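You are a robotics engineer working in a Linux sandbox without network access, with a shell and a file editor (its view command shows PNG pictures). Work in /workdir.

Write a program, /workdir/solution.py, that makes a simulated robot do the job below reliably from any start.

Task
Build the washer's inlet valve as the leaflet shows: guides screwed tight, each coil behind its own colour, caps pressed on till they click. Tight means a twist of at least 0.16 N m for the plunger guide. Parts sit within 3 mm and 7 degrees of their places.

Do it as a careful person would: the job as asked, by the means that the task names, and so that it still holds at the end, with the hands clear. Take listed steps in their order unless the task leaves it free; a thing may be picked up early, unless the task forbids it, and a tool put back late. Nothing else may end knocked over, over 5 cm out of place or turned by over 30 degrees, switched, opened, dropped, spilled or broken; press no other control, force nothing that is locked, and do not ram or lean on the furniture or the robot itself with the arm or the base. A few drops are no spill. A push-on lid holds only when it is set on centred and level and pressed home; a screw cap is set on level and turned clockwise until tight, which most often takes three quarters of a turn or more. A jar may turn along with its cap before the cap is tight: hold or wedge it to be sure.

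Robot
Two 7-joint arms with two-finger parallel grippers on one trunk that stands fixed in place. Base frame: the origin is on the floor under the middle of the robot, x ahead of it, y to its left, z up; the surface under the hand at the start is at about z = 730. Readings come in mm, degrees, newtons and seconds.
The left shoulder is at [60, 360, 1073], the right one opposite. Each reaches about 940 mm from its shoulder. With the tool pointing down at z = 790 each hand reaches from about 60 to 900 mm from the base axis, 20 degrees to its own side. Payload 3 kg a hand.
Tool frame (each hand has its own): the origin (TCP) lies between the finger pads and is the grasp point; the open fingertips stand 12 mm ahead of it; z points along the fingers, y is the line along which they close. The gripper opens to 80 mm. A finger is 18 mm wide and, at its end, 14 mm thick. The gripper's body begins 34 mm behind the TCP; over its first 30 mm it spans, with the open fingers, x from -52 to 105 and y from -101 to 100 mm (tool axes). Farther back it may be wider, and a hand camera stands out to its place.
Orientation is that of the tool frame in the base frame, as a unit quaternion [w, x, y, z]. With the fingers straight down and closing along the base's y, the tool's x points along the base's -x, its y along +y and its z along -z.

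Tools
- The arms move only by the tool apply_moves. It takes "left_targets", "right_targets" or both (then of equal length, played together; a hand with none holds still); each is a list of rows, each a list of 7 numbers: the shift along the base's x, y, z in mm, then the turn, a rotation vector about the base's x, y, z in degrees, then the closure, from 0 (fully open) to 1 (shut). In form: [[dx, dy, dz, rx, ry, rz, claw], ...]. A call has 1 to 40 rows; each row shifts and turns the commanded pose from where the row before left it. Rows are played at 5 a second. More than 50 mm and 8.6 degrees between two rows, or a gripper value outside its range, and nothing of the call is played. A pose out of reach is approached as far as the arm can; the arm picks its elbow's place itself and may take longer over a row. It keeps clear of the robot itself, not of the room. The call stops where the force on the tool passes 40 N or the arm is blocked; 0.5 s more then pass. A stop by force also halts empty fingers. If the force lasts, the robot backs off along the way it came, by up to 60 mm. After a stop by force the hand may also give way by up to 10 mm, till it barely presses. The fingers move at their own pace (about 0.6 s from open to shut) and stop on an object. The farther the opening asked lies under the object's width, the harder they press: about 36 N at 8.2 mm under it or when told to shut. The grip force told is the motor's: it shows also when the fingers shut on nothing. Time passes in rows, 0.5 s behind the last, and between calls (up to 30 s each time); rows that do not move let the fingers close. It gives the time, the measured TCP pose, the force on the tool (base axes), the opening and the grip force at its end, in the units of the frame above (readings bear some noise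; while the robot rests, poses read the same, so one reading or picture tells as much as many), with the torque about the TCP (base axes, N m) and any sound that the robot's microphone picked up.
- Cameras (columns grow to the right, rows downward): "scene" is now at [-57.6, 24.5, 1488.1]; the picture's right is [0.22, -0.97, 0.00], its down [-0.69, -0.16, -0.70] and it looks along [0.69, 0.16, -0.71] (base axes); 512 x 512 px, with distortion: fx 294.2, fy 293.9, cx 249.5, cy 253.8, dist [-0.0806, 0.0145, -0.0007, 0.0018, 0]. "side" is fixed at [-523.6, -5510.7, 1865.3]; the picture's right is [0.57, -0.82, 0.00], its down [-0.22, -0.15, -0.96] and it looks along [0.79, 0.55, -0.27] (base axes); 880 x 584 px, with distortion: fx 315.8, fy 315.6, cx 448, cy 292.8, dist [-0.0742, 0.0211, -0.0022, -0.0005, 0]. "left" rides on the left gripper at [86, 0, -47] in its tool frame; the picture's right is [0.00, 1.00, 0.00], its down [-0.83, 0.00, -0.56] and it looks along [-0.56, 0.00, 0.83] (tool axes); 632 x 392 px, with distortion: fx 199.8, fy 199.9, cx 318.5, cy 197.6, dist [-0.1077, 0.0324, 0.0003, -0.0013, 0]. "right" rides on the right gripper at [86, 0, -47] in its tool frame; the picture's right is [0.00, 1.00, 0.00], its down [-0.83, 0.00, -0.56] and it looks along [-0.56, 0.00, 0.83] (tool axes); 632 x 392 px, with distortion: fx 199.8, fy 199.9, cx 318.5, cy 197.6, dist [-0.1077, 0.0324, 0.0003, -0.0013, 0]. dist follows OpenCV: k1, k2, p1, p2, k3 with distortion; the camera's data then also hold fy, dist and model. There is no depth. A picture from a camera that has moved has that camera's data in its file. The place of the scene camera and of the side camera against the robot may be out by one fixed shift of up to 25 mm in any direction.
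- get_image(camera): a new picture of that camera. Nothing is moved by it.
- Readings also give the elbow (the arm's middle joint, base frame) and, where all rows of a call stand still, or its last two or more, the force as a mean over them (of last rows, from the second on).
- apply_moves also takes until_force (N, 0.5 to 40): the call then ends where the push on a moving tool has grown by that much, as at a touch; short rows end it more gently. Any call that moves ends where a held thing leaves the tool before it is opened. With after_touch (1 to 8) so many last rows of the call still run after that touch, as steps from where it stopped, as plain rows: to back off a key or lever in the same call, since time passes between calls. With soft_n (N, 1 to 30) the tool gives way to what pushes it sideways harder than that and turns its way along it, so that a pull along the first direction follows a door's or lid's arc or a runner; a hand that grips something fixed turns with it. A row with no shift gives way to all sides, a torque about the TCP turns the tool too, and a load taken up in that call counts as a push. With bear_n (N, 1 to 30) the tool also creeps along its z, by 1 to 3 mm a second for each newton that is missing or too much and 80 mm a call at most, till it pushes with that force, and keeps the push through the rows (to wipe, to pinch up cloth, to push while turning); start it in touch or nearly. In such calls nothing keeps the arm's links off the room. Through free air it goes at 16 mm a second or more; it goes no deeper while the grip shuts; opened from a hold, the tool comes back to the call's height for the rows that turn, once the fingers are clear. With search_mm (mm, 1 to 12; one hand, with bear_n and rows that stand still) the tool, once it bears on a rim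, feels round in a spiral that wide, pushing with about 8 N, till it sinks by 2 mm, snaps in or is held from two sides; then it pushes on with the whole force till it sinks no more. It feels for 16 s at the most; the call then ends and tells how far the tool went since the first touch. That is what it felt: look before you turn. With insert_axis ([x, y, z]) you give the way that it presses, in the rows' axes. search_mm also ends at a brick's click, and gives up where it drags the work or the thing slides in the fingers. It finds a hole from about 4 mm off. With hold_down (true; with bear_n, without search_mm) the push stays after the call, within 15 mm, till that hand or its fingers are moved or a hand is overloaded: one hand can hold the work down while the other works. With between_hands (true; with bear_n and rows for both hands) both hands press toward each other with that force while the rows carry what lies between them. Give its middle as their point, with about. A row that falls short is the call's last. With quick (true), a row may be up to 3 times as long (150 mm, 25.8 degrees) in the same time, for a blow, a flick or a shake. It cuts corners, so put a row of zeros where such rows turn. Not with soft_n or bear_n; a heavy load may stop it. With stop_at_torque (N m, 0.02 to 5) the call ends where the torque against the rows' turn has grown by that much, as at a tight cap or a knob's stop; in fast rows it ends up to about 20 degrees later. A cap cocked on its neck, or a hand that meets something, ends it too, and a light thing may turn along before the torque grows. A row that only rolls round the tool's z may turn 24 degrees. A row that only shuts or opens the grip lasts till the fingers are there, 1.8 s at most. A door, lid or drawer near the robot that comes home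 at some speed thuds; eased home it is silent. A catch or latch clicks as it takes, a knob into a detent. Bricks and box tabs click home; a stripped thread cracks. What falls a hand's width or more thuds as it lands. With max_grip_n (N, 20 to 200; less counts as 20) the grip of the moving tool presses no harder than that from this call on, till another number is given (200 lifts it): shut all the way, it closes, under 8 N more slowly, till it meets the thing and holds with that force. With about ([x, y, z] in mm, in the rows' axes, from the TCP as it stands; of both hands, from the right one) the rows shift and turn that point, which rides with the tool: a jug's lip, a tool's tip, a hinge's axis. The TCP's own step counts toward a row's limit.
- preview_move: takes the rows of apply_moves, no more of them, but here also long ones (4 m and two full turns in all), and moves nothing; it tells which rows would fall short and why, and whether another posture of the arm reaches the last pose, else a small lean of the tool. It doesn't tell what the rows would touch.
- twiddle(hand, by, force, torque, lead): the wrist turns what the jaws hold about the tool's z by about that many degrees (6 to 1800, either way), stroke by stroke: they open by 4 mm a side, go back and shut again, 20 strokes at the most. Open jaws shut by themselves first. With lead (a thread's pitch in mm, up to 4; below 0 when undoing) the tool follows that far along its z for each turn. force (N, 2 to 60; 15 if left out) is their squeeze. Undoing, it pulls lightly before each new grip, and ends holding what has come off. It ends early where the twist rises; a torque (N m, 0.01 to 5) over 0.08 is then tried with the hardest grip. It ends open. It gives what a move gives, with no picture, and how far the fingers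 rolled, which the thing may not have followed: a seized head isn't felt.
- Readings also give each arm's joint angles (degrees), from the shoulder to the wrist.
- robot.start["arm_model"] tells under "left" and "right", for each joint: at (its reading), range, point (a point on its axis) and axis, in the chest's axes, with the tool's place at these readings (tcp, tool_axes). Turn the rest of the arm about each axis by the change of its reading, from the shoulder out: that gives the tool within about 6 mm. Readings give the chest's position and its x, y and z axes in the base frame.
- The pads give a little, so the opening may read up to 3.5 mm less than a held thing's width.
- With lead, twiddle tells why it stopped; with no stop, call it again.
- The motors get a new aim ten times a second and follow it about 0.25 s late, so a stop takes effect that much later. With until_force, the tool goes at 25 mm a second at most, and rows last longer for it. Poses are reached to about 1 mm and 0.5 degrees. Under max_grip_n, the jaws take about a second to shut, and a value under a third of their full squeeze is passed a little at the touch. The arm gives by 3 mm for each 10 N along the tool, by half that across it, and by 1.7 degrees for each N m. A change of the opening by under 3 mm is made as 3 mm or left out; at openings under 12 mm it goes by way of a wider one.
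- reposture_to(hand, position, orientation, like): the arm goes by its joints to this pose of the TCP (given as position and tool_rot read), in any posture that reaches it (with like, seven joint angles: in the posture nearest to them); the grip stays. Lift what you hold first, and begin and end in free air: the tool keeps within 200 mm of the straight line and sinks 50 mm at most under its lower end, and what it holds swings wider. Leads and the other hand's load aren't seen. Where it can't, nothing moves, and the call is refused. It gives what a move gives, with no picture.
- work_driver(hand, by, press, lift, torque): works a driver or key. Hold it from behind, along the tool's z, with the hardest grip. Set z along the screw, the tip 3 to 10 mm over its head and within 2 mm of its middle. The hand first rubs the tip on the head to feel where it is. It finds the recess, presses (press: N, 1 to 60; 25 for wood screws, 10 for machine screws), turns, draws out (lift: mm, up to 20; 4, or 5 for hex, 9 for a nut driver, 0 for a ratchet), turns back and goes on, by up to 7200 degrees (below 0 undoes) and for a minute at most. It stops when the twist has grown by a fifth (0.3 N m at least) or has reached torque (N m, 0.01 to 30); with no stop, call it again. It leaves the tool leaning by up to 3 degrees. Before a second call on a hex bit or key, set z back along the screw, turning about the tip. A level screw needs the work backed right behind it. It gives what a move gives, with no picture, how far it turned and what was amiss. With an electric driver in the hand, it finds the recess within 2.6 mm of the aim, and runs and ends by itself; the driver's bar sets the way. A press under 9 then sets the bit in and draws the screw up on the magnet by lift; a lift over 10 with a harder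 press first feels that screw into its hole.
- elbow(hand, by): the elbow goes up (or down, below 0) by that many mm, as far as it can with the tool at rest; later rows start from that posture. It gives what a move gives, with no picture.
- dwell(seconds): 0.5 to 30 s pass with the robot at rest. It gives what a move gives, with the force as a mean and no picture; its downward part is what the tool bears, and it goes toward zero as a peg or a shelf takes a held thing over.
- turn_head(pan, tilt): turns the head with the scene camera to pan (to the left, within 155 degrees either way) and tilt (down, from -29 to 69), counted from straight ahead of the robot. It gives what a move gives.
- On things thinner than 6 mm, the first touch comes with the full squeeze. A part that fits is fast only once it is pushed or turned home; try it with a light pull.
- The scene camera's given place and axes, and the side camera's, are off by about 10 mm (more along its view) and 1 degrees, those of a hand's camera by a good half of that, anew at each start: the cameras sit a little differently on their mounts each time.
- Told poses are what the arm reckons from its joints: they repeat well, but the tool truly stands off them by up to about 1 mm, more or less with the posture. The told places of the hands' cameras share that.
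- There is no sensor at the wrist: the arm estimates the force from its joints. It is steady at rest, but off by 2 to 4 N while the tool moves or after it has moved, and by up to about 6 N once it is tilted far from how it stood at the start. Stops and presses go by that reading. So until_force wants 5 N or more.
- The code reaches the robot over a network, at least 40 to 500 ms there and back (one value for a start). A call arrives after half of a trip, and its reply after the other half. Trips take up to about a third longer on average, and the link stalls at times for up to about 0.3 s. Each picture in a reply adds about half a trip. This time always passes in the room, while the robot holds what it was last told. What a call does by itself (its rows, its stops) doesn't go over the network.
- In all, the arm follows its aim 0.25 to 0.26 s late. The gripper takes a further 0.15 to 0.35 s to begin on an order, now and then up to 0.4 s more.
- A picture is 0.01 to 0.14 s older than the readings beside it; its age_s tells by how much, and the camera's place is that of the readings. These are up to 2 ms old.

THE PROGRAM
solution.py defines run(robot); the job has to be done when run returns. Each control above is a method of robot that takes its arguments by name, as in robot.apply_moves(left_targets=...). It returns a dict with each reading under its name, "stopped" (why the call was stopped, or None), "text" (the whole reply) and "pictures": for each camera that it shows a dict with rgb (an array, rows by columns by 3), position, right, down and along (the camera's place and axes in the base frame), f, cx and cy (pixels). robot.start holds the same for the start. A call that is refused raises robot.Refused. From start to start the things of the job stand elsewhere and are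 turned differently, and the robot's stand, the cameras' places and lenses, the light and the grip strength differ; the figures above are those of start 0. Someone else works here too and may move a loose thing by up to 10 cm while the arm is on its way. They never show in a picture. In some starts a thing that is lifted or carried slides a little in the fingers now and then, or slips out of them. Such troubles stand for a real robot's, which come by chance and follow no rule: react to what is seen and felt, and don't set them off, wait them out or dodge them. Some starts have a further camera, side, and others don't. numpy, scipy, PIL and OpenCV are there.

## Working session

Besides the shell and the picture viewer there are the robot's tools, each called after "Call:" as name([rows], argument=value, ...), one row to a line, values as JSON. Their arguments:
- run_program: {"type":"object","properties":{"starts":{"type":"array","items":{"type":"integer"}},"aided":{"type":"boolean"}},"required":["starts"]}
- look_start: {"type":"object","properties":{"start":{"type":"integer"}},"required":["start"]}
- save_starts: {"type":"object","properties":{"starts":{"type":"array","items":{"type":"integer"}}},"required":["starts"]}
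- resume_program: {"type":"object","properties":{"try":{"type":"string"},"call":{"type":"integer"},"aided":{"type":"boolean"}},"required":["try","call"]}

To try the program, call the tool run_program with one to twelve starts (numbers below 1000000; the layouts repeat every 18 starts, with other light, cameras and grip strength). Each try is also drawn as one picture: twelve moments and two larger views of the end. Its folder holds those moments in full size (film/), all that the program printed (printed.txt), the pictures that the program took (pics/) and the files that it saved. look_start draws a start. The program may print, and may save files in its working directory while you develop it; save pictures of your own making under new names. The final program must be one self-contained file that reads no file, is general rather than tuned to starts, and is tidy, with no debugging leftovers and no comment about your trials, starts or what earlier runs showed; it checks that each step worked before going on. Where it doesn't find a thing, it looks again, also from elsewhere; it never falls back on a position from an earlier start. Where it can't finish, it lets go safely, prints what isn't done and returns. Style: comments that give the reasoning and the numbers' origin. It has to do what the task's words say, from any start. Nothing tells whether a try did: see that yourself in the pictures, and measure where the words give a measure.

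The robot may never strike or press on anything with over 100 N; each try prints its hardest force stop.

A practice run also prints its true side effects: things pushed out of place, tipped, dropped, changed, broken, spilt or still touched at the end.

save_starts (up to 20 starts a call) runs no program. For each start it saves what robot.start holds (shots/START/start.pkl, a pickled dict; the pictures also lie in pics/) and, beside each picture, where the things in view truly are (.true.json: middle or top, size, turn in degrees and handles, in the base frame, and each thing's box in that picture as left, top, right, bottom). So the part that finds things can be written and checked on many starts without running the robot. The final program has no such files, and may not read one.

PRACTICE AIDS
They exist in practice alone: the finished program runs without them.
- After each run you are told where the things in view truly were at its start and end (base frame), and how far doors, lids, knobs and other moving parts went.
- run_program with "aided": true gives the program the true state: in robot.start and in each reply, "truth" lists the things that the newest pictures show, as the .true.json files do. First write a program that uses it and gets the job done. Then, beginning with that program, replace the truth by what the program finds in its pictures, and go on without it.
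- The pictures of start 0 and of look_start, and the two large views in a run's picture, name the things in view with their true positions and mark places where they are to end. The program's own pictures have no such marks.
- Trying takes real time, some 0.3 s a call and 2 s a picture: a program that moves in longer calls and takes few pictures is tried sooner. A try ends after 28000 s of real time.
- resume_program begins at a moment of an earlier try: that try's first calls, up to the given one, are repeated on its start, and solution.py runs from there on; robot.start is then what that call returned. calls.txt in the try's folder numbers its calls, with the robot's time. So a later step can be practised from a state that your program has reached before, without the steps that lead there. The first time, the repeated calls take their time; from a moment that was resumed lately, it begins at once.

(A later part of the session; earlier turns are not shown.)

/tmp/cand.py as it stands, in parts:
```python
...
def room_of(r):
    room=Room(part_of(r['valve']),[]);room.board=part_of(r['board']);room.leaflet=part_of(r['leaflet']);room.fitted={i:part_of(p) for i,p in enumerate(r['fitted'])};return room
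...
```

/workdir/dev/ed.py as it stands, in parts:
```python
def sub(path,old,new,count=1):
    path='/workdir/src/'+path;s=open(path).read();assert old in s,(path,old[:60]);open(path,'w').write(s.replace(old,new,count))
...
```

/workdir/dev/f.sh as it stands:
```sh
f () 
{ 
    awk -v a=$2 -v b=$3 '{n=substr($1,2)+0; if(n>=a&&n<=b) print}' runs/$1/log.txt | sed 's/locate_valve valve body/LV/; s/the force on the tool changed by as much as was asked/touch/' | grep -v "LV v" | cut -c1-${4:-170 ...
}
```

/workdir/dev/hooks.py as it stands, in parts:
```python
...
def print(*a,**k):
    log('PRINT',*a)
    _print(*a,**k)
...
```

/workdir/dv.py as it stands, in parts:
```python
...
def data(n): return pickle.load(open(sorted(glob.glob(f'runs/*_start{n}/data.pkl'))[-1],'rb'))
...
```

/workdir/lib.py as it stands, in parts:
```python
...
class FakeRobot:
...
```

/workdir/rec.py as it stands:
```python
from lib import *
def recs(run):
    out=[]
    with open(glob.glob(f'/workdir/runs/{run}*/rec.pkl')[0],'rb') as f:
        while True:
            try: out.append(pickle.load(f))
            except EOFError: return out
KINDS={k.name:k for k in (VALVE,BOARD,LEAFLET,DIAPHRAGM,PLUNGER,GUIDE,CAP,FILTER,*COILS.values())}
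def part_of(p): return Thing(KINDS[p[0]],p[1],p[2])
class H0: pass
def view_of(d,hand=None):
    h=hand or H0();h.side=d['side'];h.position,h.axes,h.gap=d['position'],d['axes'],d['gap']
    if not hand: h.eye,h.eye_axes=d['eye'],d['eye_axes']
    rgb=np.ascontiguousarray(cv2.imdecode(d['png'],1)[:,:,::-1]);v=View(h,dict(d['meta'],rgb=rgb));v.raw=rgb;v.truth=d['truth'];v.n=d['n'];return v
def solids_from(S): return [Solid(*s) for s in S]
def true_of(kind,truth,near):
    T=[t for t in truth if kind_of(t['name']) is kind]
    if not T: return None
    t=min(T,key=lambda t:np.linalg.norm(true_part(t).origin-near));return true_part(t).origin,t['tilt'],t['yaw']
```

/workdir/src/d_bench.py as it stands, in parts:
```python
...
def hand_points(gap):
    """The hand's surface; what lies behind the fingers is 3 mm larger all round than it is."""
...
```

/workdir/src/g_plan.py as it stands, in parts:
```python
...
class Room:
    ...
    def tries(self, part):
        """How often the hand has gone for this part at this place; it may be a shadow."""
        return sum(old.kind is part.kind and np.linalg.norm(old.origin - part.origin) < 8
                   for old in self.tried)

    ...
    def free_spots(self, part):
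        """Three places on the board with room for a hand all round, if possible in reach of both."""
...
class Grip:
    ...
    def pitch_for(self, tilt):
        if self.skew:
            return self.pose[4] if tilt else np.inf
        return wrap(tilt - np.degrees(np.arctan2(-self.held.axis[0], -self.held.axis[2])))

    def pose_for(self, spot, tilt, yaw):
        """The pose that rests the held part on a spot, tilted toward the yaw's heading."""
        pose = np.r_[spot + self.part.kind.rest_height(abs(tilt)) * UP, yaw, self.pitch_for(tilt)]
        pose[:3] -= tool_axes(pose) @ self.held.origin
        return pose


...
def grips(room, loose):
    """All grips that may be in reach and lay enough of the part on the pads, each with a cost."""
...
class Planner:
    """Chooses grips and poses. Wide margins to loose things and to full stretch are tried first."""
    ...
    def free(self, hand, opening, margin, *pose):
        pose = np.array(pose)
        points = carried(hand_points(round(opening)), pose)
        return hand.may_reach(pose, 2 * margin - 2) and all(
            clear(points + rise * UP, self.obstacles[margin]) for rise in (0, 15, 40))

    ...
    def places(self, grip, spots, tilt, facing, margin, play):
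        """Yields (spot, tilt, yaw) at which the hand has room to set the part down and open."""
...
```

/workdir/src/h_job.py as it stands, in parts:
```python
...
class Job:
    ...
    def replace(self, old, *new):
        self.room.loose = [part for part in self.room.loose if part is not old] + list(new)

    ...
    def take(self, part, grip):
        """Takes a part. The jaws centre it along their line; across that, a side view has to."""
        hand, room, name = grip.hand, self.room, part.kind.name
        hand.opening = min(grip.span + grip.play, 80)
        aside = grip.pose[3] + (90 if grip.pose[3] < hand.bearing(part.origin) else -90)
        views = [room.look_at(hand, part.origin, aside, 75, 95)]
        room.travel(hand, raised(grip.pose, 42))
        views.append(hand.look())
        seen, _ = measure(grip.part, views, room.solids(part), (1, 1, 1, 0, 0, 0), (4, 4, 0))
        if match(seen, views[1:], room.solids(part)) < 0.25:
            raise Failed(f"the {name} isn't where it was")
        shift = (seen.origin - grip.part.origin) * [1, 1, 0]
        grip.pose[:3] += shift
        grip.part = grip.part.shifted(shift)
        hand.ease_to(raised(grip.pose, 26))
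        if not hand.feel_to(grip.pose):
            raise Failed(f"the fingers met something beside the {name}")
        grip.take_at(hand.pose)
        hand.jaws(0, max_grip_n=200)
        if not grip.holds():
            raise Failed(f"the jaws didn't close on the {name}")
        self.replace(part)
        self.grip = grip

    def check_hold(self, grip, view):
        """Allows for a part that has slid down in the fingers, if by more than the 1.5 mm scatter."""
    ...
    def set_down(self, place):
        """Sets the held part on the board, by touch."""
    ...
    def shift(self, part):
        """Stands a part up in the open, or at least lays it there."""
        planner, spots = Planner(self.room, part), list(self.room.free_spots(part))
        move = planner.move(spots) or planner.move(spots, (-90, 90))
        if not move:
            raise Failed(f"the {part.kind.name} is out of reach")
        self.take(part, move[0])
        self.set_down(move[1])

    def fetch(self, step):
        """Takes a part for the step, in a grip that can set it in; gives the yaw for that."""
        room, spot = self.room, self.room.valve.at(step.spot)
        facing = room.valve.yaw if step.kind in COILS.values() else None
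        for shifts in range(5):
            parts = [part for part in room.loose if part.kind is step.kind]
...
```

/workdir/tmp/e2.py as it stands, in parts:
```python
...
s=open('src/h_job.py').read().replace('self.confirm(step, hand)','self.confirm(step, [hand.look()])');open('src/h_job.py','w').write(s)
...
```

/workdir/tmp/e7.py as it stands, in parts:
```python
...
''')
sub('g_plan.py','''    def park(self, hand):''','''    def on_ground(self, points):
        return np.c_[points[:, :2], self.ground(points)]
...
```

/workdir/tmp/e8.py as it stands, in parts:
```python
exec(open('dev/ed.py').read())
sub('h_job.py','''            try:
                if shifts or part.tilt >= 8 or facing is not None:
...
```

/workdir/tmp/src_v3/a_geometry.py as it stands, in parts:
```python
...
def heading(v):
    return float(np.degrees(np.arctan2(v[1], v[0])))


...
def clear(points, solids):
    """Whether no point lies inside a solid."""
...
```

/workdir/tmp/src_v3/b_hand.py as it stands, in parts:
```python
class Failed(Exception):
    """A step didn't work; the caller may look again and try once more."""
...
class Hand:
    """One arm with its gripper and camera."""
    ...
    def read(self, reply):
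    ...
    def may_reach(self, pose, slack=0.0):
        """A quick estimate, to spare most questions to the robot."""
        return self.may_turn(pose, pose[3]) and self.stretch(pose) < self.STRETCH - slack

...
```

```bash
cd /workdir && python3 dev/sum.py 031_start81 031_start82 031_start86 031_start78 | cut -c1-330; . dev/f.sh; f 031_start87 30 330 175 | grep -v "gauge\|^.*      \(plunger\|guide\|filter\|cap\|.* coil\) \["
```

```text
== 031_start81 [606 1594s] end
  [34 15/0/16] 34 MISS plunger [118.7  49.3  -4.9] tilt 90; [72 16/0/34] 72 MISS plunger [118.7  49.3  -4.9] tilt 90; [76 16/0/36] [80 16/0/38] 
165 plan plunger [117.6  49.1  -3.6] 1s None 177:plun:touch756 178:plun:touch756 196:plun:touch769 232:guid:touch829 233:guid:touch829 R 286:guid:touch830 R 489:cap:touch838 535:cap:touch838 561:filt:touch784 581:filt:touch820 582:filt:touch820 583:filt:SEARCH 
592 filt r apply {'until_force': 15} z 814.7 gap 0.0 F [0.7, -0.3, -3.3] STOP  16 the force on the tool changed by as much as was asked 
593 filt r apply {'until_force': 28} z 810.5 gap 0.0 F [0.6, 0.8, -2.0] STOP  18 the force on the tool changed by as much as was asked 
   R 
606 The valve is built.
  
== 031_start82 [598 1404s] end
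  [34 16/0/16] [38 16/0/18] [76 16/0/36] [114 16/0/54] 
199 plan plunger [124.7 -72.8  -4.6] 1s None R 318:guid:touch831 369:guid:touch830 R R 574:filt:touch809 575:filt:touch807 576:filt:touch807 
584 filt r apply {'until_force': 15} z 815.7 gap 0.0 F [-0.4, 1.0, 0.0] STOP  19 the force on the tool changed by as much as was asked 
585 filt r apply {'until_force': 28} z 811.3 gap 0.0 F [-2.5, -0.3, 2.3] STOP  21 the force on the tool changed by as much as was asked 
598 The valve is built.
  
== 031_start86 [514 1135s] end
  [34 16/0/16] 275:guid:touch789 
501 filt r apply {'until_force': 15} z 814.1 gap 0.0 F [1.5, 1.0, 1.9] STOP  16 the force on the tool changed by as much as was asked 
502 filt r apply {'until_force': 28} z 809.4 gap 0.0 F [1.3, 0.9, 3.6] STOP  21 the force on the tool changed by as much as was asked 
514 The valve is built.
  
== 031_start78 [493 1151s] end
  [34 16/0/16] 144:guid:touch829 195:guid:touch830 
291 plan red coil [ -11.4 -265.1   13. ] 3s None 466:filt:touch822 467:filt:touch822 468:filt:SEARCH 
480 filt l apply {'until_force': 15} z 814.7 gap 0.0 F [1.4, -0.7, -1.2] STOP  20 the force on the tool changed by as much as was asked 
481 filt l apply {'until_force': 28} z 810.0 gap 0.0 F [0.8, -1.7, 1.6] STOP  21 the force on the tool changed by as much as was asked 
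493 The valve is built.
  
[34 71s] search 16 fitted 0 views 16 58s valve [690.8 -20.3 739.8] -0.03 leaflet [135.9  35.5  -7. ] -1.6
[34 71s]      diaphragm [-216.1  359.8    1.7] 0.54 tilt 106 err [0.  0.7 0.4] tilt 106/103 head 87/165
[36 71s] plan diaphragm [-163.1  -31.1   11. ] 1s right [0. 0.] -> [15.  0.] lv 11 c 12.0 skew 0 play 14
[40 111s]   take diaphragm v2 sc 0.73 moved [-0.  -0.   0.2] 0.0 err [-0.4 -0.3 -0.1] tilt 0/0 head -90/-90
[45 120s]   check_hold_true_[-0.7__0.2__0.1] diaphragm v1 sc 0.47 moved [0.  0.  2.8] 0.0 err [-0.6 -0.4  2.9] tilt 0/1 head -76/-75
[53 136s] plan diaphragm [-219.1   61.9   11. ] 1s left [-45.   0.] -> [-45.   0.] lv 11 c 12.0 skew 0 play 14
[57 146s]   take diaphragm v2 sc 0.75 moved [ 0.1 -0.1  0.9] 0.0 err [-0.1 -0.3  0.5] tilt 0/0 head -90/-79
[62 156s]   check_hold_true_[-0.4__0.3__0.1] diaphragm v1 sc 0.49 moved [0.  0.  2.2] 0.0 err [-0.5  0.1  2.3] tilt 0/0 head -89/-79
[71 173s]   inspect diaphragm moved [ 0.1  0.  -0.6] err [ 0.1  0.7 -0.2] tilt 107/103 head 88/165
[71 173s] plan diaphragm [-216.   359.8    1.1] 1s None
[73 173s] plan diaphragm [-216.   359.8    1.1] 1s left [-92.5  -9. ] -> [-105.     7.6] lv 4 c 16.5 skew 0 play 14
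[77 184s]   take diaphragm v2 sc 0.61 moved [ 0.  -0.4  0.3] 0.0 err [0.1 0.3 0.1] tilt 107/103 head 88/165
[83 198s]    l apply {'until_force': 6} z 758.0 gap 15.7 F [1.3, -0.3, -1.3] M [0.01, 0.1, 0.05] STOP  11 touch 
[84 199s]    l apply {'until_force': 6} z 757.9 gap 15.7 F [0.8, 0.3, -1.4] M [-0.02, 0.04, 0.03] STOP  4 touch 
[90 212s]   inspect diaphragm moved [ 3.8  4.6 -1.8] err [-0.1  0.5  0.2] tilt 98/102 head 78/148
[90 212s] plan diaphragm [-211.2  309.6   10.5] 5s None
[92 212s] plan diaphragm [-211.2  309.6   10.5] 1s left [78.1  6. ] -> [-105.    -2.5] lv 4 c 16.5 skew 0 play 14
[96 227s]   take diaphragm v2 sc 0.45 moved [-0.4 -0.3  1.4] 0.0 err [-0.4  0.1  1.6] tilt 98/102 head 78/148
[102 245s]    l apply {'until_force': 6} z 755.7 gap 15.7 F [0.9, -0.4, -1.0] M [0.12, 0.19, 0.07] STOP  12 touch 
[108 258s]   inspect diaphragm moved [ 0.  -0.7 -0.8] err [0.1 0.2 0.2] tilt 103/103 head -112/-35
[108 258s] plan diaphragm [-215.   304.3   11.5] 2s None
[110 258s] plan diaphragm [-215.   304.3   11.5] 1s left [68.3 -6. ] -> [-105.     6.9] lv 4 c 16.5 skew 0 play 14
[114 270s]   take diaphragm v2 sc 0.62 moved [ 0.5  0.1 -0.5] 0.0 err [ 0.6  0.4 -0.3] tilt 103/103 head -112/-35
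[120 287s]    l apply {'until_force': 6} z 757.4 gap 15.7 F [0.4, -0.4, -0.4] M [0.11, 0.1, 0.11] STOP  11 touch 
[121 289s]    l apply {'until_force': 6} z 757.4 gap 15.7 F [-0.6, 0.8, 1.6] M [0.08, 0.03, 0.06] STOP  3 touch 
[127 302s]   inspect diaphragm moved [ 4.   8.8 -0.4] err [ 0.1 -0.3  1.6] tilt 103/102 head 77/148
[127 302s] plan diaphragm [-211.   313.8   11.9] 3s None
[129 302s] plan diaphragm [-211.   313.8   11.9] 1s left [77.1  9. ] -> [-105.    -3.9] lv 4 c 16.5 skew 0 play 14
[133 316s]   take diaphragm v2 sc 0.50 moved [-0.1 -0.4  0.2] 0.0 err [ 0.1 -0.7  1.8] tilt 103/102 head 77/148
[139 333s]    l apply {'until_force': 6} z 757.5 gap 15.7 F [0.8, 1.0, -1.2] M [-0.29, -0.14, 0.1] STOP  11 touch 
[140 334s]    l apply {'until_force': 6} z 757.2 gap 15.6 F [-0.2, 0.8, 0.6] M [-0.23, -0.17, 0.09] STOP  4 touch 
[146 348s]   inspect diaphragm moved [ 0.8  0.4 -0.4] err [-0.1  0.3  0.6] tilt 107/103 head -104/-32
[146 348s] plan diaphragm [-214.2  305.4   11.9] 1s None
[148 348s] plan diaphragm [-214.2  305.4   11.9] 1s left [ 75.8 -12. ] -> [-105.     4.9] lv 8 c 13.0 skew 0 play 14
[152 359s]   take diaphragm v2 sc 0.63 moved [ 0.3 -0.4 -0.7] 0.0 err [ 0.1 -0.1 -0.1] tilt 107/103 head -104/-32
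[158 376s]    l apply {'until_force': 6} z 759.5 gap 15.9 F [0.6, 0.9, -1.4] M [-0.15, -0.1, 0.13] STOP  11 touch 
[159 378s]    l apply {'until_force': 6} z 759.3 gap 15.9 F [0.5, 0.6, -1.4] M [-0.14, -0.08, 0.05] STOP  3 touch 
[161 381s] PRINT diaphragm at the yellow seat: the diaphragm can't be brought to its place
[200 466s] search 14 fitted 2 views 12 34s valve [690.8 -20.2 739.6] 0.04 leaflet [129.   38.5  -7. ] -1.1
[200 466s]      diaphragm [-215.1  312.7    7. ] 0.40 tilt 132 err [-0.   0.6 -4.3] tilt 132/103 head 75/150
[238 566s] search 14 fitted 2 views 30 106s valve [690.8 -20.2 739.6] 0.04 leaflet [129.   38.5  -7. ] -1.1
[238 566s]      diaphragm [149.3 241.7   8.9] 0.28 tilt 149 err [149.4 177.3 -32.5] tilt 149/0 head -8/-75
[238 566s]      MISS diaphragm [-214.6  312.3   11.4] tilt 103
[238 566s]      MISS plunger guide [ 50.3 289.1  31.4] tilt 0
[243 610s] search 14 fitted 2 views 32 104s valve [690.8 -20.2 739.6] 0.04 leaflet [129.   38.5  -7. ] -1.1
[243 610s]      diaphragm [149.3 241.7   8.9] 0.27 tilt 149 err [149.4 177.3 -32.5] tilt 149/0 head -8/-75
[243 610s]      MISS diaphragm [-214.6  312.3   11.4] tilt 103
[243 610s]      MISS plunger guide [ 14.3 250.2  31.4] tilt 0
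[247 650s] search 14 fitted 2 views 34 111s valve [690.8 -20.2 739.6] 0.04 leaflet [129.   38.5  -7. ] -1.1
[247 650s]      diaphragm [148.8 237.8   3.3] 0.27 tilt 35 err [148.9 173.3 -38. ] tilt 35/0 head 160/-75
[247 650s]      MISS diaphragm [-214.6  312.3   11.4] tilt 103
[247 650s]      MISS plunger guide [ 14.3 250.2  31.4] tilt 0
[284 747s] search 14 fitted 2 views 52 148s valve [690.8 -20.2 739.6] 0.04 leaflet [129.   38.5  -7. ] -1.1
[284 747s]      diaphragm [148.8 237.8   3.3] 0.27 tilt 35 err [148.9 173.3 -38. ] tilt 35/0 head 160/-75
[284 747s]      MISS diaphragm [-214.6  312.3   11.4] tilt 103
[284 747s]      MISS plunger guide [ 14.3 250.2  31.4] tilt 0
[289 790s] PRINT diaphragm at the yellow seat: the diaphragm isn't where it was
[328 875s] search 14 fitted 2 views 12 25s valve [690.6 -20.4 740.1] -0.06 leaflet [128.9  37.   -7. ] -1.1
[328 875s]      diaphragm [-214.7  312.9    8.8] 0.50 tilt 116 err [ 0.5  0.8 -2.5] tilt 116/103 head 73/150
```

```bash
cd /workdir && export PYTHONPATH=$PYTHONPATH:tmp && cat > tmp/pl2.py <<'EOF'
from rec import *
from cand import room_of
import collections
d=data(0)
def hands():
    H=[Hand(FakeRobot(d['start']),s) for s in ('left','right')]
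    for h in H: h.reaches=lambda *a:True;h.pose=h.rest.copy()
    return H
def room_from(r):
    room=room_of(r);room.hands=hands();room.make_way=lambda h:None;part=part_of(r['part']);room.loose=[part_of(p) for p in r['loose']]+[part];return room,part
if __name__=='__main__':
  for r in recs(sys.argv[1]):
    if r['what']!='plan': continue
    room,part=room_from(r);P=Planner(room,part);spots=list(room.free_spots(part));C=collections.Counter();pit=collections.defaultdict(set)
    for g,c in grips(room,part):
        if g.skew: continue
        e=g.pitch_for(0)
        if abs(e)>75: continue
        why='lean' if abs(e)>60 else 'reach' if not g.hand.may_reach(g.pose) else 'free' if not P.free(g.hand,g.span+7,1,*g.pose) else 'self' if not clear(hand_points(round(g.width+2)),g.held.solids) else 'place' if not list(P.places(g,spots,0,None,1,7)) else 'ok'
        C[g.hand.side,why]+=1;pit[g.hand.side[0],why].add((int(g.pose[3]),int(g.pose[4]),int(e)))
    print(r['n'],part.kind.name,part.origin.round(),round(part.tilt),round(heading(part.axis)),[s[:2].round() for s in spots],dict(C))
    if len(sys.argv)>2: print({k:sorted(v) for k,v in pit.items()})
EOF
python3 tmp/pl2.py 031_start87 v 2>&1 | head -8 | cut -c1-1500
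```

```text
71 diaphragm [475. 340. 741.] 107 88 [array([476., 285.]), array([476., 225.]), array([476., -55.])] {('left', 'free'): 51, ('left', 'lean'): 100, ('left', 'place'): 6, ('left', 'self'): 4}
{('l', 'free'): [(-92, -48, 58), (87, 51, -55), (87, 54, -52), (87, 57, -49), (87, 60, -46)], ('l', 'lean'): [(-92, -45, 61), (-92, -42, 64), (-92, -39, 67), (-92, -36, 70), (-92, -33, 73), (87, 33, -73), (87, 36, -70), (87, 39, -67), (87, 42, -64), (87, 45, -61)], ('l', 'place'): [(87, 48, -58)], ('l', 'self'): [(87, 48, -58)]}
90 diaphragm [480. 289. 750.] 98 78 [array([476., 285.]), array([476., 225.]), array([476., -55.])] {('left', 'free'): 60, ('left', 'lean'): 100, ('left', 'place'): 39, ('left', 'self'): 21}
{('l', 'free'): [(-101, -48, 50), (-101, -45, 53), (-101, -42, 56), (-101, -39, 59), (78, 57, -41), (78, 60, -38)], ('l', 'lean'): [(-101, -36, 62), (-101, -33, 65), (-101, -30, 68), (-101, -27, 71), (-101, -24, 74), (78, 24, -74), (78, 27, -71), (78, 30, -68), (78, 33, -65), (78, 36, -62)], ('l', 'place'): [(78, 39, -59), (78, 42, -56), (78, 45, -53), (78, 48, -50), (78, 51, -47), (78, 54, -44)], ('l', 'self'): [(78, 39, -59), (78, 42, -56), (78, 45, -53), (78, 48, -50), (78, 51, -47), (78, 54, -44)]}
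108 diaphragm [476. 284. 751.] 103 -112 [array([476., 285.]), array([476., 225.]), array([476., -55.])] {('left', 'lean'): 100, ('left', 'place'): 13, ('left', 'self'): 7, ('left', 'free'): 60, ('right', 'free'): 20, ('right', 'lean'): 50}
{('l', 'lean'): [(-111, 30, -72), (-111, 33, -69), (-111, 36, -66), (-111, 39, -63), (-111, 42, -60), (68, -42, 60), (68, -39, 63), (68, -36, 66), (68, -33, 69), (68, -30, 72)], ('l', 'place'): [(-111, 45, -57), (-111, 48, -54)], ('l', 'self'): [(-111, 45, -57), (-111, 48, -54)], ('l', 'free'): [(-111, 51, -51), (-111, 54, -48), (-111, 57, -45), (-111, 60, -42), (68, -48, 54), (68, -45, 57)], ('r', 'free'): [(68, -48, 54), (68, -45, 57)], ('r', 'lean'): [(68, -42, 60), (68, -39, 63), (68, -36, 66), (68, -33, 69), (68, -30, 72)]}
127 diaphragm [480. 294. 752.] 103 77 [array([476., 285.]), array([476., 225.]), array([476., -55.])] {('left', 'free'): 40, ('left', 'lean'): 100, ('left', 'place'): 25, ('left', 'self'): 15}
{('l', 'free'): [(-102, -48, 54), (-102, -45, 57), (77, 57, -45), (77, 60, -42)], ('l', 'lean'): [(-102, -42, 60), (-102, -39, 63), (-102, -36, 66), (-102, -33, 69), (-102, -30, 72), (77, 30, -72), (77, 33, -69), (77, 36, -66), (77, 39, -63), (77, 42, -60)], ('l', 'place'): [(77, 45, -57), (77, 48, -54), (77, 51, -51), (77, 54, -48)], ('l', 'self'): [(77, 45, -57), (77, 48, -54), (77, 51, -51), (77, 54, -48)]}
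```

```bash
cd /workdir && export PYTHONPATH=$PYTHONPATH:tmp && cat > tmp/e9.py <<'EOF'
exec(open('dev/ed.py').read())
sub('h_job.py','''        """Stands a part up in the open, or at least lays it there."""
        planner, spots = Planner(self.room, part), list(self.room.free_spots(part))
        move = planner.move(spots) or planner.move(spots, (-90, 90))
        if not move:
            raise Failed(f"the {part.kind.name} is out of reach")
        self.take(part, move[0])
        self.set_down(move[1])
''','''        """Stands a part up in the open, or at least lays it there.

        Near the board, the hand may not be able to turn it all the way; from half the angle at
        which it would topple, it drops onto its foot by itself.
        """
        planner, spots = Planner(self.room, part), list(self.room.free_spots(part))
        toppling = np.degrees(np.arctan2(part.kind.cylinders[0, 0], part.kind.height / 2))
        for tilt in (0, toppling / 4, toppling / 2, 90):
            if move := planner.move(spots, {-tilt, tilt}):
                self.take(part, move[0])
                return self.set_down(move[1])
        raise Failed(f"the {part.kind.name} is out of reach")
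''')
sub('h_job.py','''        self.replace(part)
        self.grip = grip
''','''        self.replace(part)
        room.tried.remove(part)
        self.grip = grip
''')
sub('g_plan.py','''"""How often the hand has gone for this part at this place; it may be a shadow."""''','''"""How often the hand has gone for this part here in vain; it may be a shadow."""''')
EOF
python3 tmp/e9.py && ./mk.sh && cat > tmp/pl3.py <<'EOF'
from pl2 import *
for run in sys.argv[1:]:
  for r in recs(run):
    if r['what']!='plan': continue
    room,part=room_from(r)
    if part.tilt<8: continue
    P=Planner(room,part);spots=list(room.free_spots(part));top=np.degrees(np.arctan2(part.kind.cylinders[0,0],part.kind.height/2));t=time.time()
    for tilt in (0,top/4,top/2,90):
        m=P.move(spots,{-tilt,tilt})
        if m: break
    print(run[4:],r['n'],part.kind.name,((part.origin-room.board.origin)@room.board.axes).round(),round(part.tilt),m and (round(m[1][1]),m[0].hand.side,m[0].pose[3:].round(),m[0].pose_for(*m[1])[3:].round(),m[0].level,m[0].contact,m[0].skew,m[0].play),f'{time.time()-t:.0f}s')
EOF
python3 tmp/pl3.py 031_start87 031_start81 031_start82 024_start74 024_start76 024_start80 023_start56 023_start65 023_start67 | sed 's/np.float64//g;s/array//g'
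```

```text
1829 solution.py
start87 71 diaphragm [-216.  360.    1.] 107 (-12, 'left', ([-77.,  -6.]), ([-105.,   -6.]), (4.0), (16.5), 15, 14) 1s
start87 90 diaphragm [-211.  310.   11.] 98 (-12, 'left', ([-87.,   0.]), ([-105.,    0.]), (4.0), (16.0), 15, 14) 4s
start87 108 diaphragm [-215.  304.   12.] 103 (-12, 'left', ([53.,  0.]), ([-105.,    0.]), (4.0), (16.0), -15, 14) 2s
start87 127 diaphragm [-211.  314.   12.] 103 (-12, 'left', ([-88.,   0.]), ([-105.,    0.]), (4.0), (16.0), 15, 14) 3s
start87 146 diaphragm [-214.  305.   12.] 107 (-12, 'left', ([61., -6.]), ([-105.,   -6.]), (4.0), (16.5), -15, 14) 1s
start87 673 diaphragm [-219.  310.    8.] 167 None 6s
start87 673 diaphragm [-219.  310.    8.] 167 None 6s
start81 165 plunger [118.  49.  -4.] 86 (4, 'left', ([-167.,   24.]), ([-135.,   24.]), (-0.29999999999999716), (15.5), 15, 10) 3s
start82 199 plunger [125. -73.  -5.] 91 (4, 'left', ([-197.,   18.]), ([-120.,   18.]), (5.700000000000003), (14.5), 15, 14) 1s
start74 71 diaphragm [-13. 361.   2.] 106 (-12, 'left', ([80.,  0.]), ([-90.,   0.]), (4.0), (16.0), -15, 14) 1s
start76 298 guide [ 11. 142.  18.] 109 (-8, 'left', ([43.,  0.]), ([-120.,    0.]), (18.0), (19.5), 15, 14) 1s
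start76 316 guide [-173.   70.   18.] 109 (-8, 'right', ([33.,  0.]), ([135.,   0.]), (18.0), (19.0), -15, 14) 2s
start80 151 plunger [-187.  349.   -5.] 91 (4, 'left', ([-73.,   0.]), ([-75.,   0.]), (5.700000000000003), (18.0), 15, 14) 1s
start80 379 guide [ 45. 235.  19.] 110 (16, 'left', ([-35.,  36.]), ([-105.,  -58.]), (18.0), (19.0), 0, 10) 1s
start56 71 diaphragm [-13. 362.   0.] 106 (-12, 'left', ([81.,  6.]), ([-90.,   6.]), (4.0), (16.5), -15, 14) 1s
start65 205 diaphragm [-47.  91.  19.] 102 (-12, 'left', ([-13.,   0.]), ([-120.,    0.]), (4.0), (16.0), 15, 14) 1s
start65 224 diaphragm [-166.   34.   13.] 91 (-12, 'right', ([39.,  0.]), ([135.,   0.]), (4.0), (16.0), -15, 14) 3s
start67 239 guide [ -3. 123.  21.] 90 (-8, 'left', ([ -7., -12.]), ([-120.,  -12.]), (30.0), (9.5), -15, 14) 2s
start67 379 guide [-146.   62.   19.] 110 (-8, 'left', ([-9.,  0.]), ([-120.,    0.]), (18.0), (19.5), -15, 14) 2s
start67 471 guide [ -79. -148.   19.] 107 (-8, 'right', ([23.,  0.]), ([120.,   0.]), (18.0), (19.0), 15, 14) 2s
```

```bash
cd /workdir && cat mk.sh && wc -l src/*.py && cat src/g_plan.py
```

```text
#!/bin/bash
cd /workdir
if [ "$1" = final ]; then cat src/*.py > solution.py; else cat src/*.py dev/hooks.py > solution.py; fi
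python3 -m py_compile solution.py && wc -l solution.py
  181 src/a_geometry.py
  182 src/b_hand.py
  171 src/c_view.py
  145 src/d_bench.py
   92 src/e_parts.py
  180 src/f_search.py
  278 src/g_plan.py
  472 src/h_job.py
 1701 total


def carried(points, pose):
    return pose[:3] + points @ tool_axes(pose).T


class Room:
    """What is known of the things on the table, and how a hand gets around among them."""

    def __init__(self, valve, hands):
        self.hands, self.valve = hands, valve
        self.board, self.leaflet = Thing(BOARD, valve.origin, valve.axes), None
        # Fitted parts are kept in the valve's frame, by their steps: the valve isn't fixed.
        self.loose, self.fitted, self.tried = [], {}, []

    def tries(self, part):
        """How often the hand has gone for this part here in vain; it may be a shadow."""
        return sum(old.kind is part.kind and np.linalg.norm(old.origin - part.origin) < 8
                   for old in self.tried)

    def assembly(self, without=None):
        parts = [part for step, part in self.fitted.items() if step is not without]
        return self.valve.solids + solids_of(self.valve.bears(parts))

    def solids(self, without=None, firm=0.0, loose=0.0):
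        """Everything but one loose part or step, grown by margins for firm and for loose things."""
        things = [thing for thing in self.loose + [self.leaflet] if thing not in (None, without)]
        return ([solid.grown(firm) for solid in self.board.solids + self.assembly(without)]
                + [solid.grown(loose) for solid in solids_of(things)])

    def ground(self, points):
        """Height of what a loose part would rest on: table, board, rack or base plate."""
        height = np.zeros(len(points))
        for solid in self.board.solids + self.valve.solids[:1]:
            over = solid.distance(points * [1, 1, 0] + solid.centre * UP) < 0
            height[over] = np.maximum(height[over], solid.centre[2] + solid.half[2])
        return height

    def on_ground(self, points):
        return np.c_[points[:, :2], self.ground(points)]

    def park(self, hand):
        if not hand.resting():
            self.cross(hand, hand.rest)
        if hand.crooked():
            hand.straighten()

    def make_way(self, hand):
        self.park(self.hands[hand is self.hands[0]])

    def travel(self, hand, goal, load=None):
        self.make_way(hand)
        self.cross(hand, goal, load)

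    def cross(self, hand, goal, load=None):
        """Up, across and down, 12 mm clear of everything, but low: a load may slip."""
        points = np.vstack([hand_points(round(hand.gap)),
                            load.at(load.kind.points) if load else hand_points(round(hand.opening))])
        obstacles = self.solids(firm=12, loose=12)
        for height in np.arange(max(hand.pose[2], goal[2]), 1200, 15):
            up, over = (raised(pose, height - pose[2]) for pose in (hand.pose, goal))
            way = [hand.drawn_in(pose) for pose in between(up, over, 20, 7)]
            if all(clear(carried(points, pose), obstacles) for pose in [up] + way + [over]):
                break
        # The arm lags, so it waits for a row at each corner.
        way = [hand.drawn_in(pose) for pose in between(up, over, 34)[:-1]]
        hand.go(up, up, *way, over, over, goal)

    def look_at(self, hand, point, yaw, back=50, height=100):
        """A picture from as near the wanted eye point as reach and things allow."""
        pose = np.r_[point, yaw, 0]
        pose[:3] += turn(z=yaw) @ [-back, 0, height] - tool_axes(pose) @ hand.eye
        pose, obstacles = hand.drawn_in(pose), self.solids(firm=12, loose=12)
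        while not clear(carried(hand_points(round(hand.opening)), pose), obstacles):
            pose = hand.drawn_in(raised(pose, 8))
        self.travel(hand, pose)
        return hand.look()

    def look_round(self, point, asides, back=50, height=100):
        """Pictures of a point from several sides, by the hand that is out unless it is far."""
        hand = min(self.hands, key=lambda h: np.linalg.norm(h.shoulder - point) + 60 * h.resting())
        return [self.look_at(hand, point, hand.bearing(point) - hand.sign * aside, back, height)
                for aside in asides]

    def free_spots(self, part):
        """Three places on the board with room for a hand all round, if possible in reach of both."""
        cells = self.board.at(grid((-215, 75, 10), (-305, 305, 10), 0))
        others = self.solids(without=part)[2:]
        space = np.min([solid.distance(cells + 8 * UP) for solid in others], axis=0)
        stretch = np.array([max(hand.stretch(np.r_[cell + 40 * UP, 0, 0]) for hand in self.hands)
                            for cell in cells])
        score = (np.minimum(space, 65) - 0.3 * np.maximum(stretch - 690, 0)
                 - 0.02 * np.linalg.norm(cells - part.origin, axis=1))
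        score[space < part.kind.size + 5] = -np.inf
        for _ in range(3):
            spot = cells[score.argmax()]
            score[np.linalg.norm(cells - spot, axis=1) < 50] = -np.inf
            yield spot

    def reaches(self, hand, *stops):
        """The robot won't let a hand through the other arm, so that one makes way first."""
        self.make_way(hand)
        return hand.reaches(*stops)

    def stroke(self, point, opening, angle):
        """A hand and its poses at a point, for the longest free clockwise turn up to the angle."""
        points, obstacles = hand_points(round(opening)), self.solids(firm=1, loose=5)
        strokes, most = [], angle // 8 + 1
        for hand, pitch in itertools.product(self.hands, (0, -6, 6, -12, 12, -18, 18)):
            poses = [np.r_[point, yaw, pitch] for yaw in range(240, -241, -8)]
            for free, run in itertools.groupby(poses, lambda pose: hand.may_reach(pose, 4)
                                               and clear(carried(points, pose), obstacles)):
                if free:
                    run = list(run)
                    run = run[max(0, len(run) - most) // 2:][:most]
                    merit = (len(run) / most / (1 + abs(pitch) / 12) - 0.1 * hand.resting()
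                             - hand.stretch(run[len(run) // 2]) / 3000)
                    strokes.append((merit, hand, run))
        for _, hand, run in sorted(strokes, key=lambda stroke: -stroke[0]):
            if len(run) > min(most - 1, 3) and self.reaches(hand, raised(run[0], 40), run[0], run[-1]):
                return hand, run
        raise Failed("no hand has room at the valve")


TIP_CORNERS = np.array([(x, y, TIP) for x in (-9, 9) for y in (-20, -1, 1, 20)], float)


class Grip:
    """A way to take a part by one of its cylinders, with the TCP at a level along its axis.

    A lying part that is hemmed in can be taken askew, so that the closing jaws square it up, or
    end to end (skew 90). Either only serves to lay it down in the open.
    """

    def __init__(self, room, hand, part, shape, level, yaw, pitch, skew=0):
        self.hand, self.part, self.shape, self.level, self.skew = hand, part, shape, level, skew
        radius, low, high = shape
        self.pose = np.r_[part.origin + level * part.axis, yaw, pitch]
        self.width = part.kind.height if skew == 90 else 2 * radius
        self.span = self.width + (self.width / 3 + 18) * np.tan(np.radians(abs(skew) % 90))
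        # The tips can't go below the ground, so a low part gets only the pads' ends or corners.
        tips = carried(TIP_CORNERS + np.sign(TIP_CORNERS) * [0, self.span / 2, 0], self.pose)
        self.pose[2] += max(0, (room.ground(tips) + 1.2 - tips[:, 2]).max())
        self.take_at(self.pose)
        if skew == 90:
            touch = np.arange(-radius, radius, 0.5)[:, None] * [0, 0, 1]
        else:
            touch = np.arange(low + 0.25, high, 0.5)[:, None] * self.held.axis
        on_pad = np.abs(self.held.origin + touch - [0, 0, 2.8]) < [9, 9, 9.6]
        self.contact = 0.5 * on_pad.all(1).sum()

    def take_at(self, pose):
        """Sets how the part sits in the tool frame once the jaws have centred and squared it."""
        axes = tool_axes(pose)
        held = self.part.moved(-axes.T @ pose[:3], axes.T)
        axis = unit(held.axis * ([0, 1, 0] if self.skew == 90 else [1, 0, 1]))
        self.held = Thing(held.kind, (held.origin + self.level * held.axis) * [1, 0, 1] - self.level * axis,
                         turn(*np.degrees(np.cross(held.axis, axis))) @ held.axes)

    def holds(self):
        """The pads give, so the opening reads up to 3.5 mm under the width."""
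        return abs(self.hand.gap - self.width) < 3.5

    def pitch_for(self, tilt):
        if self.skew:
            return self.pose[4] if tilt else np.inf
        return wrap(tilt - np.degrees(np.arctan2(-self.held.axis[0], -self.held.axis[2])))

    def pose_for(self, spot, tilt, yaw):
        """The pose that rests the held part on a spot, tilted toward the yaw's heading."""
        pose = np.r_[spot + self.part.kind.rest_height(abs(tilt)) * UP, yaw, self.pitch_for(tilt)]
        pose[:3] -= tool_axes(pose) @ self.held.origin
        return pose


def approaches(part):
    """Yields the part either way up, a yaw, a skew and what these two cost."""
    if not 8 < part.tilt < 172:
        for angle in range(-360, 361, 15):
            # A coil's terminals stand out, so the jaws stay over 50 degrees away from them.
            aside = abs(np.sin(np.radians(angle))) if part.kind in COILS.values() else 0
            if aside < 0.6:
                yield part, part.yaw + angle, 0, 2 * aside
        return
    skews = (0, -15, 15, -30, 30, 90) if abs(part.tilt - 90) < 20 else (0,)
    for way_up in [part] + [Thing(part.kind, part.origin, part.axes @ turn(x=180))] * part.kind.reversible:
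        for angle, skew in itertools.product(range(-360, 361, 180), skews):
            yield way_up, heading(way_up.axis) + angle + skew, skew, min(abs(skew) / 15, 3)


def grips(room, loose):
    """All grips that may be in reach and lay enough of the part on the pads, each with a cost."""
    downs, step = ((-3, 0, 3, 7), 6) if loose.tilt < 8 else ((-3, 0, 3, 7, 12, 18, 24), 3)
    shapes = loose.kind.cylinders
    holds = [(shape, shape[2] - down) for shape in shapes for down in downs]
    for hand, (part, yaw, skew, cost) in itertools.product(room.hands, approaches(loose)):
        cost += (abs(yaw - hand.bearing(part.origin)) / 200 + 0.3 * hand.resting()
                 + np.linalg.norm(part.origin - hand.shoulder) / 400)
        for pitch in range(-48, 61, 6 if skew else step):
            if hand.may_reach(np.r_[part.origin, yaw, pitch], -30):
                for shape, level in [(shapes[-1], 0)] if skew == 90 else holds:
                    grip = Grip(room, hand, part, shape, level, yaw, pitch, skew)
                    if grip.contact >= min(6, shape[2] - shape[1]):
                        yield grip, (cost + (pitch / 40) ** 2 + 6 / grip.contact
                                     + (shapes[-1, 2] - shape[2]) / 20)


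class Planner:
    """Chooses grips and poses. Wide margins to loose things and to full stretch are tried first."""

    MARGINS = ((7, 14), (3, 10), (1, 7))

    def __init__(self, room, part):
        self.room, self.part, self.asked = room, part, {}
        self.obstacles = {margin: room.solids(part, 1, margin) for margin, _ in self.MARGINS}
        self.free = functools.cache(self.free)

    def free(self, hand, opening, margin, *pose):
        pose = np.array(pose)
        points = carried(hand_points(round(opening)), pose)
        return hand.may_reach(pose, 2 * margin - 2) and all(
            clear(points + rise * UP, self.obstacles[margin]) for rise in (0, 15, 40))

    def reached(self, hand, *poses):
        key = hand, len(poses), *np.round(poses[-1] / [30, 30, 30, 1, 1])
        if key not in self.asked:
            stops = [stop for pose in poses for stop in (raised(pose, 80), pose)]
            self.asked[key] = self.room.reaches(hand, *stops)
        return self.asked[key]

    def places(self, grip, spots, tilt, facing, margin, play):
        """Yields (spot, tilt, yaw) at which the hand has room to set the part down and open."""
        for spot in spots:
            for yaw in end_yaws(grip, spot, tilt, facing):
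                # Beside a lying part, the tips come as near the ground as they were when they took it.
                pose = raised(grip.pose_for(spot, tilt, yaw), 2 * bool(tilt))
                if self.free(grip.hand, grip.width + play, margin, *pose.round(1)):
                    yield spot, tilt, yaw

    def move(self, spots, tilts=(0,), facing=None, lean=60):
        """A grip and a place on one of the spots, or None.

        lean limits the hand's pitch as it sets down; facing is where a coil's terminals must point.
        """
        choices = [(cost + 2.5 * (grip.pitch_for(tilt) / lean) ** 2, grip, tilt)
                   for grip, cost in grips(self.room, self.part) for tilt in tilts
                   if abs(grip.pitch_for(tilt)) <= lean]
        choices.sort(key=lambda choice: choice[0])
        for (margin, play), (_, grip, tilt) in itertools.product(self.MARGINS, choices):
            if (self.free(grip.hand, grip.span + play, margin, *grip.pose)
                    and clear(hand_points(round(grip.width + 2)), grip.held.solids)):
                for place in self.places(grip, spots, tilt, facing, margin, play):
                    if not self.reached(grip.hand, grip.pose):
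                        break
                    if self.reached(grip.hand, grip.pose, grip.pose_for(*place)):
                        grip.play = play
                        return grip, place
        return None

    def way_down(self, grip, spots):
        """A place for a part that is already in the hand, or None."""
        tilt = min((0, -90, 90), key=lambda tilt: abs(grip.pitch_for(tilt)))
        return next((place for margin, _ in self.MARGINS
                     for place in self.places(grip, spots, tilt, None, margin, grip.play)
                     if self.reached(grip.hand, grip.pose_for(*place))), None)


def end_yaws(grip, spot, tilt, facing):
    """Yaws to set down at, best first.

    A part left lying should point across the arm's line: the wrist bends most easily sideways.
    """
    if facing is not None:
        upright = grip.held.moved(0, tool_axes([0, 0, 0, 0, grip.pitch_for(0)]))
        return wrap(facing - upright.yaw) + np.array([0, -360, 360])
    bearing = grip.hand.bearing(spot)
    liked = bearing - 90 * grip.hand.sign * (grip.skew != 90) if tilt else (bearing + grip.pose[3]) / 2
    return sorted(range(-240, 241, 15), key=lambda yaw: abs(yaw - liked))
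```

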